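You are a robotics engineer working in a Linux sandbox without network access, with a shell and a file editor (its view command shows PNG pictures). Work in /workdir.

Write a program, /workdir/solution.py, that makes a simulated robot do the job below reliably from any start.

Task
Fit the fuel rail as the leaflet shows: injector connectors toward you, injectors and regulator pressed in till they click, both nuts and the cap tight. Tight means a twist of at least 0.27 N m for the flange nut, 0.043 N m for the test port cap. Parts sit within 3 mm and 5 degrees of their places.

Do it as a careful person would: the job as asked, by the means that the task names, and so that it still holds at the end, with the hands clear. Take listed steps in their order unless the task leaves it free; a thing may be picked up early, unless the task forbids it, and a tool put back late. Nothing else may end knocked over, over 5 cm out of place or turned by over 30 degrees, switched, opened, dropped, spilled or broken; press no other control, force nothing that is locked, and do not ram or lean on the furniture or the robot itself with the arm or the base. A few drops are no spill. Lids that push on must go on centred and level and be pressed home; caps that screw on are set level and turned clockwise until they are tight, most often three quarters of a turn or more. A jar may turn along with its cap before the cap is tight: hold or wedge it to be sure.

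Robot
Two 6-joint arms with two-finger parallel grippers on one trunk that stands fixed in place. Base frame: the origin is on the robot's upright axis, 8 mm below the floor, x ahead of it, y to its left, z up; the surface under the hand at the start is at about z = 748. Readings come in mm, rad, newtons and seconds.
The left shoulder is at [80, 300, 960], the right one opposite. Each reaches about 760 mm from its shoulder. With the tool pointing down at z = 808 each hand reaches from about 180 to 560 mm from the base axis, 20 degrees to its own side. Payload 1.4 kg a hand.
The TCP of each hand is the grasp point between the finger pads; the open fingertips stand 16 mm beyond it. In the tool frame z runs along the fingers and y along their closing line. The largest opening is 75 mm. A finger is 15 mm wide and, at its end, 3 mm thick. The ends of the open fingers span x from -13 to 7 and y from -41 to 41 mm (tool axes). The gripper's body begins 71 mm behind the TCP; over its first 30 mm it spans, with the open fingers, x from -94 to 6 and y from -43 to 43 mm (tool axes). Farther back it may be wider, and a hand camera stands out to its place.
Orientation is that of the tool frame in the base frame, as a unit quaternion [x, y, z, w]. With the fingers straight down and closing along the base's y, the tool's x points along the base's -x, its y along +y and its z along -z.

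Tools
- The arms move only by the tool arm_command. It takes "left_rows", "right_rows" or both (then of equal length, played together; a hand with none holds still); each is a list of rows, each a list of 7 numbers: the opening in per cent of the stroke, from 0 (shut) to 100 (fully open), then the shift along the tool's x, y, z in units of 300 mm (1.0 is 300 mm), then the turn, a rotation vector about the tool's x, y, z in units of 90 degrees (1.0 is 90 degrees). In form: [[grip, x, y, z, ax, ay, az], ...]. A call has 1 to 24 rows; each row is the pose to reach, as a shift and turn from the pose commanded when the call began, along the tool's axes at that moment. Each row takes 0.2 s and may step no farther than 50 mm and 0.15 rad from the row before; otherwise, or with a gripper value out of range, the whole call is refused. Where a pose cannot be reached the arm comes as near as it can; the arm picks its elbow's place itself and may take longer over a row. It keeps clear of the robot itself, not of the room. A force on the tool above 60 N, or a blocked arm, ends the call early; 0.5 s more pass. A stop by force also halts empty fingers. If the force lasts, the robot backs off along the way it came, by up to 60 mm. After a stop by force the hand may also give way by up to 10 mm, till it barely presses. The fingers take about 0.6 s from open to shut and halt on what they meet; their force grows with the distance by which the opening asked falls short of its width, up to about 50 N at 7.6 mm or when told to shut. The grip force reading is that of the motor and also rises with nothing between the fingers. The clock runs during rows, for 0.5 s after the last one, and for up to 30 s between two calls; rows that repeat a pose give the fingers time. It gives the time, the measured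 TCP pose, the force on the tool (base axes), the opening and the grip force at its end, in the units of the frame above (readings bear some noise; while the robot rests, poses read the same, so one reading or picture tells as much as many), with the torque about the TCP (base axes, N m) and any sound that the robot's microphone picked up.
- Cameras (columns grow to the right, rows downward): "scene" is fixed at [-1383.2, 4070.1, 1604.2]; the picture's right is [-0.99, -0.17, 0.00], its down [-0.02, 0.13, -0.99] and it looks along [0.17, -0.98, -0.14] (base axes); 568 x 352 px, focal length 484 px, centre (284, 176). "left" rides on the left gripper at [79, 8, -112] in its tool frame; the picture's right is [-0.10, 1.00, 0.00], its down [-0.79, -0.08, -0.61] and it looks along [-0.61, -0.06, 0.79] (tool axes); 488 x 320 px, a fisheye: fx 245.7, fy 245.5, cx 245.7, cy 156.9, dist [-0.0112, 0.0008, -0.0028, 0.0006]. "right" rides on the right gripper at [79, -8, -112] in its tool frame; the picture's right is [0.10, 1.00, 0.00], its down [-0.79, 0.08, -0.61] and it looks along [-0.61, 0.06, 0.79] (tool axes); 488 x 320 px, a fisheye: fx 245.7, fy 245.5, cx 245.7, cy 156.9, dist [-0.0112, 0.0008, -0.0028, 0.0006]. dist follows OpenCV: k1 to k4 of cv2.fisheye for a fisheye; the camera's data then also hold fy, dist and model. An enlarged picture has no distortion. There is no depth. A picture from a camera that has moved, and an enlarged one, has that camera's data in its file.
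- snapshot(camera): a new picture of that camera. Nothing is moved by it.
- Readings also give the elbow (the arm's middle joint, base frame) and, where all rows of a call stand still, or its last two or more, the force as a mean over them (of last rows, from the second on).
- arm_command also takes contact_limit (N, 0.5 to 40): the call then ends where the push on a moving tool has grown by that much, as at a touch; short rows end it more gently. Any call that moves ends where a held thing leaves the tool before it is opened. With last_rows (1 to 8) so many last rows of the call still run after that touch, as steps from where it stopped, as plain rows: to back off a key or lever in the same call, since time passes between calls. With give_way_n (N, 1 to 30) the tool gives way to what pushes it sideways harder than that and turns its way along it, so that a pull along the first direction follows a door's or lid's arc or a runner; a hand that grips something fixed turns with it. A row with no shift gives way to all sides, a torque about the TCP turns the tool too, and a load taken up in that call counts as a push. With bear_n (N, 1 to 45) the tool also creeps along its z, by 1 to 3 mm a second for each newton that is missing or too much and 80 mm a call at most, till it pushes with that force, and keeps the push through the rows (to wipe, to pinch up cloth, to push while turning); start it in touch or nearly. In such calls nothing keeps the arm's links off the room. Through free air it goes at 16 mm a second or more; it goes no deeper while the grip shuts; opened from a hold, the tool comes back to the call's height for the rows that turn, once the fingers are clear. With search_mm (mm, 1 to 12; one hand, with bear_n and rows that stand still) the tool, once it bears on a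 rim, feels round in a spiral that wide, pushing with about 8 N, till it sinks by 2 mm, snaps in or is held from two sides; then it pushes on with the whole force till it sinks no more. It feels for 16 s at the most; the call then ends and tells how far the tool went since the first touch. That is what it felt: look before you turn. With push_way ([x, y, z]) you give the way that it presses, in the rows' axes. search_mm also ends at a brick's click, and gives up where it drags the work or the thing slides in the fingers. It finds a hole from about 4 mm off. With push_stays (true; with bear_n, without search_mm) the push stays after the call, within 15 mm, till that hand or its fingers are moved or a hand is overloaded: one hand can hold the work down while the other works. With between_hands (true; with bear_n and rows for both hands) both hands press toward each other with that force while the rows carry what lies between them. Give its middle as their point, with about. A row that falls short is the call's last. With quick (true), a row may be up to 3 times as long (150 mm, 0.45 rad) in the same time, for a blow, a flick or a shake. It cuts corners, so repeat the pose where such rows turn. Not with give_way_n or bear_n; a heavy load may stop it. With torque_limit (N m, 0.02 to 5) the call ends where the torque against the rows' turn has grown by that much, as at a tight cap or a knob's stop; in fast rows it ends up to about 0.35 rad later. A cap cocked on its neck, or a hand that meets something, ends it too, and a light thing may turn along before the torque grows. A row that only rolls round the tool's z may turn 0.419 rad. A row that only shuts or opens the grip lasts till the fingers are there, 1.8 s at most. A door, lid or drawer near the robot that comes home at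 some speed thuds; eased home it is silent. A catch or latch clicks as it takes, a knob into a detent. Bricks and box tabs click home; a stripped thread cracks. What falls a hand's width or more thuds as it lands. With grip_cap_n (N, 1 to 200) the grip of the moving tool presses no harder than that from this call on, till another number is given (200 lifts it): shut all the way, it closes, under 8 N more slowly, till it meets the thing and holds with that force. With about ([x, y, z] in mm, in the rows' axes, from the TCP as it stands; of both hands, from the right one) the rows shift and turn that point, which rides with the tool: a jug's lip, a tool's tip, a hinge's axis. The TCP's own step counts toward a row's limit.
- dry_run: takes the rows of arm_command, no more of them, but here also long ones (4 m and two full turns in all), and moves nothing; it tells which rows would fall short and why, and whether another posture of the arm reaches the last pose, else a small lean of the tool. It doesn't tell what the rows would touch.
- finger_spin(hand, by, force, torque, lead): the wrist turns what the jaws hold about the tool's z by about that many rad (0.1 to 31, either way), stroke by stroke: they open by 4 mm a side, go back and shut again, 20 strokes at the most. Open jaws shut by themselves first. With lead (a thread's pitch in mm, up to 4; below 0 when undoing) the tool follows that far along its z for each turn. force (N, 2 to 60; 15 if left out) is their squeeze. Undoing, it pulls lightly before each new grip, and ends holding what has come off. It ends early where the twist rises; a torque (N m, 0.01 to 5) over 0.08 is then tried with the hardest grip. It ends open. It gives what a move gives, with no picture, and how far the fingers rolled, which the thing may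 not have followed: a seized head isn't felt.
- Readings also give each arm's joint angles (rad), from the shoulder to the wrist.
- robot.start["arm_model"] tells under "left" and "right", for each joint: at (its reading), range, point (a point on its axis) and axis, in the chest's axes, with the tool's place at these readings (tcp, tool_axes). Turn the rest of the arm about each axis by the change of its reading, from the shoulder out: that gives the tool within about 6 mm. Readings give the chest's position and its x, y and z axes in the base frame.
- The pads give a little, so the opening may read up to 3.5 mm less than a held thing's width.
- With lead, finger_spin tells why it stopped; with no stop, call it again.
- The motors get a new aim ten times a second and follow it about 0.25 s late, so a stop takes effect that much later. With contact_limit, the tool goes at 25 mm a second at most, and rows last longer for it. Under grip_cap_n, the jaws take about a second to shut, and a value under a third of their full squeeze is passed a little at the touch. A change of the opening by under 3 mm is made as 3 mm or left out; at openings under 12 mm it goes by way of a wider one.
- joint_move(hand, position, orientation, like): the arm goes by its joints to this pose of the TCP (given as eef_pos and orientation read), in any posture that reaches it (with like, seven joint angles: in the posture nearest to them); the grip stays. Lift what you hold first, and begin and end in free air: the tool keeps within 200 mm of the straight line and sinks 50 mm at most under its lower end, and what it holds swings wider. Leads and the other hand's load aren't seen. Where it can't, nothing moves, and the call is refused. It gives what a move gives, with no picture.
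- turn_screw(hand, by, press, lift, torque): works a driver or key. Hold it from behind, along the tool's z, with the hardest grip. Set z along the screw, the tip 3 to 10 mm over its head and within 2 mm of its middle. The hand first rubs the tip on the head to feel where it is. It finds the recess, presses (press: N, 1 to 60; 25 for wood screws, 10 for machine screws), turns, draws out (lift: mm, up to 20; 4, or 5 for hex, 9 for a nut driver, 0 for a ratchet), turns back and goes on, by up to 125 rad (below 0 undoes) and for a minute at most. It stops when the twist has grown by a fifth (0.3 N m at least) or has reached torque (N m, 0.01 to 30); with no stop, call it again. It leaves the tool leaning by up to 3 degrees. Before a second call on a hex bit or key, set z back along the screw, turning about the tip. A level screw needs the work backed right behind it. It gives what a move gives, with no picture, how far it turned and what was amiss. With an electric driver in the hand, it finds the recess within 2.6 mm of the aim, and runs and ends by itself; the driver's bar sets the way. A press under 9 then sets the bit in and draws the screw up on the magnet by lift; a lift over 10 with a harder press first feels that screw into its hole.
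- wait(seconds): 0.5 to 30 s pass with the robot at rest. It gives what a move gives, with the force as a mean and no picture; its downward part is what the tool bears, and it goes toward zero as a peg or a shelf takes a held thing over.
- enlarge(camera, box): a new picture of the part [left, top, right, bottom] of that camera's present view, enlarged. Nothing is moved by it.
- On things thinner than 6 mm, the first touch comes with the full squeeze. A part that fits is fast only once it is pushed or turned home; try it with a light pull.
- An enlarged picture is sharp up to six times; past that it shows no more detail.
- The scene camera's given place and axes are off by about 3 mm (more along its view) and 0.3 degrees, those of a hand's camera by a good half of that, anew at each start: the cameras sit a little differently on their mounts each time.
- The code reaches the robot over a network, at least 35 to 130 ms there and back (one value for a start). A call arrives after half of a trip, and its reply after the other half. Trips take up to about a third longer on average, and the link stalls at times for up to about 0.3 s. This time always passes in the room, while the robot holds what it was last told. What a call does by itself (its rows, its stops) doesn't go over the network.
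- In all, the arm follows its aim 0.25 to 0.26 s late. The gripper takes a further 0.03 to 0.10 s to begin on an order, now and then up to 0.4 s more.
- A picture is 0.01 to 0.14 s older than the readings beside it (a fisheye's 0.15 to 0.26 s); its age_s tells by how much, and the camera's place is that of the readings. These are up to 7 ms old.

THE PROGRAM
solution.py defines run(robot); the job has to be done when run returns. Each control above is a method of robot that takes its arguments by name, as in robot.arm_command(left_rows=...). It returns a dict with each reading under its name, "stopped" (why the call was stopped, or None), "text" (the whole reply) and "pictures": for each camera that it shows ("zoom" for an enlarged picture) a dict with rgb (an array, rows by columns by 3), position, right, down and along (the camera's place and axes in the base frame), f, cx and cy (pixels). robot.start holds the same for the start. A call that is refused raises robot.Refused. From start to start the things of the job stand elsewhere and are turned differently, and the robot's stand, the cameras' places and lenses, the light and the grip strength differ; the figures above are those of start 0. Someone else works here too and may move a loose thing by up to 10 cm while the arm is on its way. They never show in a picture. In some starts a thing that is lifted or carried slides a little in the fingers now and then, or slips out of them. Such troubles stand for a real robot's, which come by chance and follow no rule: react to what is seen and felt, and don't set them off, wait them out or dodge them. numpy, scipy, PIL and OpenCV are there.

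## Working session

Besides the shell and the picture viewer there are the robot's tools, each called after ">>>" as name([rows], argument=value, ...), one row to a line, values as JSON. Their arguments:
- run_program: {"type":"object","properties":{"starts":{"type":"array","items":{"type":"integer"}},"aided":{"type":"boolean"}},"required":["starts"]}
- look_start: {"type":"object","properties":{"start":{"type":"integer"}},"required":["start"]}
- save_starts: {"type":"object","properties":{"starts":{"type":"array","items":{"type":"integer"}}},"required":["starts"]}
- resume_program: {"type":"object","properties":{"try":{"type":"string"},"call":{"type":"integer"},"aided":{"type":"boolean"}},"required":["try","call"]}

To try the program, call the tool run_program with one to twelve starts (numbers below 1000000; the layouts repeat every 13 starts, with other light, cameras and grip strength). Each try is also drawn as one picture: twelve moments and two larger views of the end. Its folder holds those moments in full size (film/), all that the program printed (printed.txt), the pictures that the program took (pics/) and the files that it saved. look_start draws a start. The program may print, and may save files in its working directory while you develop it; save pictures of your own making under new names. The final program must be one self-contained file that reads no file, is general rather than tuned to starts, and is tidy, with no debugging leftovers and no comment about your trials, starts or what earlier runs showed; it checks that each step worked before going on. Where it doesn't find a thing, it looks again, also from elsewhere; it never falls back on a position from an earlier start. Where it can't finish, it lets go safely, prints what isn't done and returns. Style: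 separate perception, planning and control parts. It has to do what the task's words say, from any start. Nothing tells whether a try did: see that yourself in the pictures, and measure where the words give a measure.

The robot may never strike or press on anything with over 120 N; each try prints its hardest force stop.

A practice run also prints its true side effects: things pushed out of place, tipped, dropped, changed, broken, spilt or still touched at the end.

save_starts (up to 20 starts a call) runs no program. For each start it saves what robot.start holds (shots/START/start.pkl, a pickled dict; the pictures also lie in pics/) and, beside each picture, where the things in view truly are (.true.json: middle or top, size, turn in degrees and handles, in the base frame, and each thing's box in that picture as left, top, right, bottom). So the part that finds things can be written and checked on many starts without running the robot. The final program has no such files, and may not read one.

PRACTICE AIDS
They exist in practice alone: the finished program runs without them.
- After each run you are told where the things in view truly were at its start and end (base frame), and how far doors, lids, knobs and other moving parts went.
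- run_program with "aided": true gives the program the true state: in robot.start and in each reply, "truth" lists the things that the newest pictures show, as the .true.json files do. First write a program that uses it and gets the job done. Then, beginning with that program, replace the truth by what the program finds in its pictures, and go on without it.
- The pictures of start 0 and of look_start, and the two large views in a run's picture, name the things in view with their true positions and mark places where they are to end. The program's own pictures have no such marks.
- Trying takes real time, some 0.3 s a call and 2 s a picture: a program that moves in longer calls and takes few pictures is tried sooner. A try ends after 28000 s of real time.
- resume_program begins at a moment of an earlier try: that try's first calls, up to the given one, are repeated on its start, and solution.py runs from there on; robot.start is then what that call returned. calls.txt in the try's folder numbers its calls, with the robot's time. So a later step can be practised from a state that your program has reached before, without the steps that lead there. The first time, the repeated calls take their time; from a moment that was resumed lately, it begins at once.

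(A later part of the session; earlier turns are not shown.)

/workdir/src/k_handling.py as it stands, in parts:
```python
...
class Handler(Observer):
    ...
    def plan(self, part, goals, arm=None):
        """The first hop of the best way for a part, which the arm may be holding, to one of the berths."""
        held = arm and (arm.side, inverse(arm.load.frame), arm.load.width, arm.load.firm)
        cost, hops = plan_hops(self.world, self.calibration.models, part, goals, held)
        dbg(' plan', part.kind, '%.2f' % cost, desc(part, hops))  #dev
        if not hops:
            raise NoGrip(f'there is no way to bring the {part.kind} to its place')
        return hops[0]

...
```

```bash
cd /workdir && for n in 52 60; do echo == $n; grep -E "FETCH|SETBACK| shove| plan|inspect|CHECK|wall" runs/054_start$n/dbg.txt | awk '/surveyed/{f=1} f' | sed 's/ driver true-believed//; s/there is no way to bring the/NOWAY/; s/  */ /g' | cut -c1-135; done
```

```text
== 52
[136] CHECKPOINT 136 surveyed cpu 68
[136] FETCH injector [141.09 96.04 19.24]
[136] plan injector inf 
[136] SETBACK NOWAY injector to its place
[140] plan driver 1.40 R(35/0>35/0)
[149] shove [141.21 94.35 18.97] [17.21 24.57 0. ] 3.2 [ 0.93 41.99 0. ] [-0.14 3.22 -3.06] yaw -67 tilt 1
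[164] inspect injector [683.09 83.17 763.19] right merit 0.78 match 0.73 shown 1.00 335
[167] inspect injector [683.09 83.17 763.19] right merit 0.75 match 0.74 shown 1.00 688
[171] shove [147.49 125.82 11.35] [46.49 99.69 0. ] 4.2 [ 9.2 64.35 0. ] [-0.51 3.45 -3.19] yaw 89 tilt 60
[189] inspect injector [674.87 113.37 769.19] right merit 0.81 match 0.79 shown 1.00 328
[193] inspect injector [674.87 113.37 769.19] right merit 0.73 match 0.70 shown 1.00 637
[197] shove [148.75 153.02 11.24] [ 27.89 -318.78 0. ] 3.7 [ 7.54 -64.56 0. ] [ 1.38 -2.13 -4.25] yaw -45 tilt 66
[214] inspect injector [675.28 71.4 775.19] right merit 0.82 match 0.72 shown 1.00 309
[218] inspect injector [675.28 71.4 775.19] right merit 0.78 match 0.74 shown 1.00 638
[222] shove [147.87 115.67 11.03] [ 25.28 -288.9 0. ] 3.5 [ 6.17 -64.71 0. ] [-1.65 4.47 -5.83] yaw 105 tilt 68
[235] inspect injector [679.8 29.42 766.19] right merit 0.79 match 0.74 shown 1.00 340
[238] inspect injector [679.8 29.42 766.19] right merit 0.76 match 0.67 shown 1.00 625
[242] shove [150.37 68.27 10.62] [ 10.46 119.54 0. ] 4.3 [-3.97 64.88 0. ] [ 3.44 -2.57 -3.14] yaw -32 tilt 52
[259] inspect injector [678.29 49.76 766.19] right merit 0.79 match 0.74 shown 1.00 335
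[262] inspect injector [678.29 49.76 766.19] right merit 0.74 match 0.66 shown 1.00 638
[266] shove [149.24 89.71 10.54] [ 25.28 -288.9 0. ] 4.3 [ 7.45 -64.57 0. ] [ 1.85 -3.71 -4.46] yaw -48 tilt 63
[278] inspect injector [682.14 5.66 769.19] right merit 0.79 match 0.77 shown 1.00 344
[282] inspect injector [682.14 5.66 769.19] right merit 0.82 match 0.75 shown 1.00 664
[286] shove [149.19 50.1 10.46] [ 20.92 -239.09 0. ] 4.5 [ 1.13 -64.99 0. ] [ 2.68 -3.89 -3.77] yaw -48 tilt 64
[300] inspect injector [687.63 -47.36 766.19] right merit 0.00 match 0.78 shown 1.00 281
[302] inspect injector [687.63 -47.36 766.19] right merit 0.81 match 0.71 shown 1.00 618
[306] shove [159.65 -7.16 11.27] [ 13.07 -149.43 0. ] 4.3 [ 10.2 -64.19 0. ] [ 5.32 -2.85 -3.48] yaw -32 tilt 53
[318] inspect injector [700.81 -84.6 766.19] right merit 0.84 match 0.73 shown 1.00 339
[321] inspect injector [700.81 -84.6 766.19] right merit 0.83 match 0.72 shown 1.00 670
[326] shove [172.26 -45. 10.66] [ -0. -90. 0.] 4.4 [ 0.36 -65. 0. ] [ 4.07 -1.17 -1.79] yaw -18 tilt 36
[339] inspect injector [ 698.47 -142.24 766.19] right merit 0.81 match 0.75 shown 1.00 351
[343] inspect injector [ 698.47 -142.24 766.19] right merit 0.81 match 0.73 shown 1.00 688
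[348] shove [ 163.82 -101.78 10.58] [ -0. -70. 0.] 4.7 [ 12.61 -63.77 0. ] [ 1.68 -4.82 -2.98] yaw -68 tilt 67
[361] inspect injector [ 699.11 -186.51 763.19] right merit 0.81 match 0.76 shown 1.00 352
[364] inspect injector [ 699.11 -186.51 763.19] right merit 0.82 match 0.72 shown 1.00 709
[369] shove [ 159.99 -144.26 10.56] [ -1.74 -19.92 0. ] 4.7 [ 4.55 -31.68 0. ] [ 7.07 -6.97 -3.12] yaw -55 tilt 52
[381] inspect injector [ 699.27 -204.38 760.19] right merit 0.87 match 0.77 shown 1.00 359
[384] inspect injector [ 699.27 -204.38 760.19] right merit 0.83 match 0.73 shown 1.00 695
[388] plan driver 1.10 R(32/1>32/0)
[396] SETBACK the driver is not in the hand as it was taken
[397] plan driver 1.10 R(32/1>32/0)
[407] SETBACK the driver is not in the hand as it was taken
[408] plan driver 1.10 R(32/1>32/0)
[427] CHECKPOINT 427 laid cpu 279
[428] wall 1178 cpu 279 calls wall 862
== 60
[140] CHECKPOINT 140 surveyed cpu 54
[140] FETCH injector [141.1 -10.85 17.01]
[140] plan injector inf 
[140] SETBACK NOWAY injector to its place
[143] plan driver 1.55 R(40/0>40/0)
[151] shove [140.04 -11.92 16.93] [ 17.21 -24.57 0. ] 3.7 [ 20.08 -36.89 0. ] [ 0.02 0.31 -3.24] yaw -79 tilt 1
[164] inspect injector [ 642.06 -193.31 755.52] right merit 0.75 match 0.67 shown 1.00 318
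[167] inspect injector [ 642.06 -193.31 755.52] right merit 0.65 match 0.58 shown 1.00 685
[171] shove [148.76 -51.56 14.87] [20. 0. 0.] 2.5 [ 26.19 -18.39 0. ] [ 1.11 1.56 -2.28] yaw -20 tilt 33
[183] inspect injector [ 637.47 -202.87 755.52] right merit 0.00 match 0.73 shown 1.00 295
[186] inspect injector [ 637.47 -202.87 755.52] right merit 0.75 match 0.71 shown 0.98 574
[189] plan driver 1.16 R(41/0>41/0)
[206] CHECKPOINT 206 laid cpu 112
[207] wall 452 cpu 112 calls wall 303
```

```bash
cd /workdir && ls && wc -l src/* dev/*.py | tail -60
```

```text
dev
pics
runs
shots
solution.py
src
start0
    21 dev/fit4.py
    36 dev/fitf.py
    22 dev/fitp.py
    10 dev/fitp2.py
    27 dev/fitp3.py
    11 dev/fitq.py
    12 dev/flex0.py
    51 dev/flex1.py
     9 dev/fol.py
    16 dev/gmap.py
    37 dev/hard.py
    20 dev/hard2.py
    17 dev/hard3.py
    14 dev/hs.py
    12 dev/hy1.py
    11 dev/hy2.py
    16 dev/hy3.py
    37 dev/kf.py
    32 dev/kin.py
    26 dev/kin0.py
    18 dev/lag.py
    26 dev/models0.py
    22 dev/models1.py
    70 dev/models2.py
    22 dev/mont.py
     6 dev/mounts.py
    16 dev/ms.py
    31 dev/ortho.py
    14 dev/plot.py
    11 dev/pr.py
    10 dev/res.py
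    14 dev/rg.py
    25 dev/rmap.py
    10 dev/se.py
    18 dev/sg.py
    55 dev/sim.py
    18 dev/sl.py
     7 dev/stack.py
    19 dev/survey1.py
    14 dev/sv.py
    16 dev/t.py
    17 dev/ti.py
    12 dev/tr.py
    15 dev/ts.py
    71 dev/vt.py
    10 dev/wide.py
   104 dev/wrap.py
     8 dev/x1.py
    44 dev/x10.py
    14 dev/x11.py
    24 dev/x2.py
    15 dev/x3.py
    14 dev/x4.py
    26 dev/x5.py
    16 dev/x6.py
     1 dev/x7.py
    14 dev/x8.py
    13 dev/x9.py
     7 dev/xc.py
  5340 total
```

```bash
cd /workdir && cat src/l_job.py
```

```text
DEPTHS = {'seal': BOSS_TOP - SEAL_FLOOR, 'injector': NOZZLE, 'spacer': STUD_TOP - POST_TOP,
          'rail': STUD_TOP - RAIL_SEAT - TAB_LOW, 'nut': STUD_TOP - RAIL_SEAT - TAB_TOP,
          'cap': PORT_TOP - PORT_FOOT, 'regulator': SPIGOT}
PUSHES = (14, 20, 27, 35, 44)
SHIFT_LIMIT, TURN_LIMIT = 3.0, 5 * DEG
MOST_ATTEMPTS, MOST_SHOVES = 10, 12


class Job(Fastener):
    """The steps of the leaflet."""

    def __init__(self, robot):
        super().__init__(robot)
        self.fitted = []

    def seats(self, kind):
        """The seats of that kind, the one farthest from the arms first."""
        manifold = self.world.manifold
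        host = self.world.of_kind('rail')[0] if kind in ('cap', 'regulator') else manifold
        seats = [Berth(pose(place, axes_of(manifold.frame)), 0.0, host, DEPTHS[kind] * manifold.scale)
                 for place in manifold.point(SEATS[kind])]
        return sorted(seats, key=lambda seat: -min(length(seat.mouth - arm.kinematics.base) for arm in self.arms.values()))

    def free_seats(self, kind):
        return [seat for seat in self.seats(kind) if not any(part.kind == kind and seat.holds(part) for part in self.fitted)]

    def fit_seal(self, part, seat):
        forces = PUSHES[1:4]
        if not seat.holds(part) or axis_of(part.frame)[2] < np.cos(16 * DEG):
            arm, hop = self.deliver(part, Berth(shifted(seat.frame, 2 * Z), 0.0, seat.host, seat.depth - 2))
            self.wiggle(arm)
            self.let_go(arm, hop.put_opening)
            self.review(arm, part, seat.host, spread(1, 4))
            dbg('  released', part.place - place_of(seat.frame), axis_of(part.frame)[:2] / DEG, truly(arm.robot, 'seal', part.middle))  #dev
            if length((part.place - seat.mouth)[:2]) > 3 or axis_of(part.frame)[2] < np.cos(16 * DEG):
                return arm
            forces = [22]
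        top = np.r_[(part.place + seat.mouth)[:2] / 2, place_of(seat.frame)[2] + SEAL_HEIGHT * part.scale]
        return self.tamp(part, top, 15 * part.scale, forces, np.clip(-25 * axis_of(part.frame) * [1, 1, 0], -3, 3))

    def fit_injector(self, part, seat):
        arm, hop = self.deliver(part, seat)
        if hop.firm and not self.press(arm, seat, PUSHES):
            raise Setback(f'the {part.kind} has not clicked')
        self.clicked.update([part] * hop.firm)
        self.let_go(arm, hop.put_opening)
        return arm

    def fit_spacer(self, part, seat):
        arm, hop = self.deliver(part, seat)
        self.lower(arm, seat, 2)
        self.let_go(arm, hop.put_opening)
        return arm

    def fit_rail(self, part, seat):
        if seat.holds(part):
            high_end = np.sign(axis_of(part.frame, 1)[2]) * PITCH
            return self.tamp(part, part.point((0, high_end, BAR_TOP)), 0, PUSHES[2:])
        arm, hop = self.deliver(part, seat)
        self.press(arm, seat, PUSHES[:4])
        self.let_go(arm, hop.put_opening)
        return arm

    def misfit(self, arm, part, seat):
        """How far the arm sees a part off its seat, as shares of the limits on shift and turn."""
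        part.frame = seat.frame
        self.review(arm, part, seat.host, spread(1, {'rail': (0.4, 1, 0.2), 'nut': (1, 1, 30)}.get(part.kind, 4)))
        miss = difference(part.frame, seat.frame)
        turn = angle_between(axis_of(part.frame), Z) if part.kind in ROUND else length(miss[3:])
        shift = length(miss[:3]) + (part.kind == 'rail') * PITCH * abs(axis_of(part.frame, 1)[2])
        dbg('RESULT', '%.1f mm %.1f deg' % (shift, turn / DEG), truly(arm.robot, part.kind, part.at(seat.frame).middle, self.world))  #dev
        return np.array([shift / SHIFT_LIMIT, turn / TURN_LIMIT])

    def judge(self, arm, part, seat, strictness):
        """Counts a part as fitted if it is seen within that share of the limits; in doubt, it looks from elsewhere."""
        allowed, shares = np.array([1, max(strictness, 0.75 * (part in self.clicked))]), []
        with suppress(Setback):
            shares.append(self.misfit(arm, part, seat))
        if not shares or part in self.clicked and (shares[0] > allowed).any():
            arm = self.view_part(part, [arm.camera])
            self.register_host(arm, seat)
            shares.append(self.misfit(arm, part, seat))
        if (np.mean(shares, axis=0) < allowed).all() and (part in self.clicked or part.kind not in CLICKING):
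            part.frame = seat.frame
            self.fitted.append(part)

    def fit(self, part, seat, strictness):
        step = {'seal': self.fit_seal, 'injector': self.fit_injector, 'spacer': self.fit_spacer, 'rail': self.fit_rail,
                'nut': self.screw_on, 'cap': self.screw_on, 'regulator': self.fit_injector}[part.kind]
        self.judge(step(part, seat), part, seat, strictness)

    def free_hand(self, arm):
        """Opens a hand that holds nothing any more and takes it clear."""
        if arm.load:
            part = arm.load.part
            fall = self.world.ground(arm.held.middle[None])[0] - arm.held.middle + part.size.min() / 2 * Z
            part.frame, arm.load = shifted(arm.held.frame, fall * (fall[2] < -part.size.max() / 2)), None
        elif self.router(arm, arm.width).gaps(arm.q) > 10:
            return
        arm.relax()
        arm.play([arm.intended] * 3, min(arm.width + 12, FULL_OPENING), free=False)
        self.retreat(arm)

    def recover(self, part, setback):
        """Lifts a part that is still held; else frees the hands, looks for the part and gets it within reach."""
        arm, lost = self.holder(), isinstance(setback, LostGrip)
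        self.slips[part] += lost
        if arm and arm.width > arm.load.width - 6 and not (lost and part.kind == 'seal'):
            arm.load.setbacks += 1
            with suppress(Setback):
                arm.glide(shifted(arm.tool, 22 * Z))
            if part.kind in LONG or arm.load.setbacks < 3 and not isinstance(setback, NoGrip):
                return
            self.put_aside(arm)
        for arm in self.arms.values():
            self.free_hand(arm)
        self.relocate(part)
        if isinstance(setback, NoGrip) and part.kind not in LONG:
            self.rake(part)

    def attempt(self, part, step, *arguments):
        """Tells whether a step with a part ran without a setback."""
        try:
            step(part, *arguments)
            return True
        except Setback as setback:
            dbg('SETBACK', setback)  #dev
            with suppress(Setback):
                self.recover(part, setback)
            return False

    def bring(self, part, *berths):
        self.leave(*self.deliver(part, *berths))

    def rake(self, part):
        """Pushes a part that no hand can take out into the open with the nut driver, and puts that back."""
        world = self.world
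        for stand, driver in zip(world.of_kind('stand'), world.of_kind('driver')):
            berth = Berth(load_of(stand)[0].frame, 0.0, stand, DRIVER_DEPTH * stand.scale)
            outcomes = Counter()
            while (outcomes[True] < MOST_SHOVES and outcomes[False] < 4 and {part, driver} <= set(world.things)
                   and Relay(world, self.calibration.models, part, []).taking_cost() > 2.5):
                outcomes[self.attempt(driver, self.shove, berth, part)] += 1
            for _ in range(5):
                if self.holder() or driver in world.things and not berth.holds(driver):
                    self.attempt(driver, self.bring, berth)

    def loose(self, *kinds):
        """The part of these kinds that a hand still holds, or else those that aren't fitted."""
        arm = self.holder()
        if arm and arm.load.part.kind in kinds:
            return [arm.load.part]
        if arm:
            self.put_aside(arm)
        return [part for part in self.world.of_kind(*kinds) if part not in self.fitted]

    def fit_all(self, kind):
        """Fills the seats of one kind; False if several attempts in a row fail."""
        failures = Counter()
        while self.free_seats(kind) and sum(failures.values()) < MOST_ATTEMPTS:
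            if not self.loose(kind):
                self.world.things += filter(None, [self.seek(kind)])
            seats, parts = self.free_seats(kind), self.loose(kind)
            if not parts:
                return False
            part, seat = min(((part, seat) for part in parts for seat in seats), key=lambda pair: (
                not pair[1].holds(pair[0]), failures[pair[0]] // 2, seats.index(pair[1]), -pair[0].place[0]))
            self.attempt(part, self.fit, seat, 0.55 if failures[part] < 3 else 1.0)
            failures = Counter() if part in self.fitted else failures + Counter([part])
        return not self.free_seats(kind)

    def hemmed_in(self, part):
        """Whether a part will be hard to take by the time that its turn has come."""
        world = self.world.with_fitted(('injector',) if part.kind == 'injector' else ('injector', 'rail'))
        return Relay(world, self.calibration.models, part, []).taking_cost() > 2

    def fetch(self, part):
        """Brings a part out into the open."""
        seat = self.seats(part.kind)[0]
        self.bring(part, *(berth for berth in stations(self.world, part, seat) if berth.host is not self.world.manifold))

    def lay_out(self):
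        """Fetches the parts that lie too close to the manifold while there is still room to do so."""
        tries = Counter()
        for _ in range(12):
            parts = [part for part in self.loose(*CLICKING) if self.holder() or tries[part] < 5
                     and self.world.manifold.distance(part.middle[None], 90)[0] < 89 and self.hemmed_in(part)]
            if not parts:
                break
            part = min(parts, key=lambda part: (tries[part], -abs(self.world.manifold.local(part.middle)[1])))
            dbg('FETCH', part.kind, self.world.manifold.local(part.middle))  #dev
            self.attempt(part, self.fetch)
            tries[part] += 1

    def look_round(self):
        for arm in self.arms.values():
            arm.travel([self.parking(arm)])
        for arm in self.arms.values():
            self.calibrate(arm)
        self.survey()

    def wind_up(self):
        """Puts back what a hand still holds, and takes both hands clear."""
        for arm in self.arms.values():
            if arm.load:
                berth = Berth(arm.load.part.frame)
                with suppress(Setback):
                    self.set_down(arm, self.plan(arm.load.part, [berth], arm))
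                with suppress(Setback):
                    self.lower(arm, berth, 0)
                    self.let_go(arm, arm.width + 12)
        for arm in self.arms.values():
            with suppress(Setback):
                self.park(arm)

    def undone(self):
        counts = {kind: len(seats) - sum(part.kind == kind for part in self.fitted) for kind, seats in SEATS.items()}
        return [f'{count} {kind}' for kind, count in counts.items() if count]


def run(robot):
    job = Job(robot)
    try:
        job.look_round()
        job.lay_out()
        all(job.fit_all(kind) for kind in SEATS)
    except Setback as setback:
        print('Stopped:', setback)
    job.wind_up()
    print('Not fitted: ' + ', '.join(job.undone()) if job.undone() else 'The fuel rail is fitted.')
```

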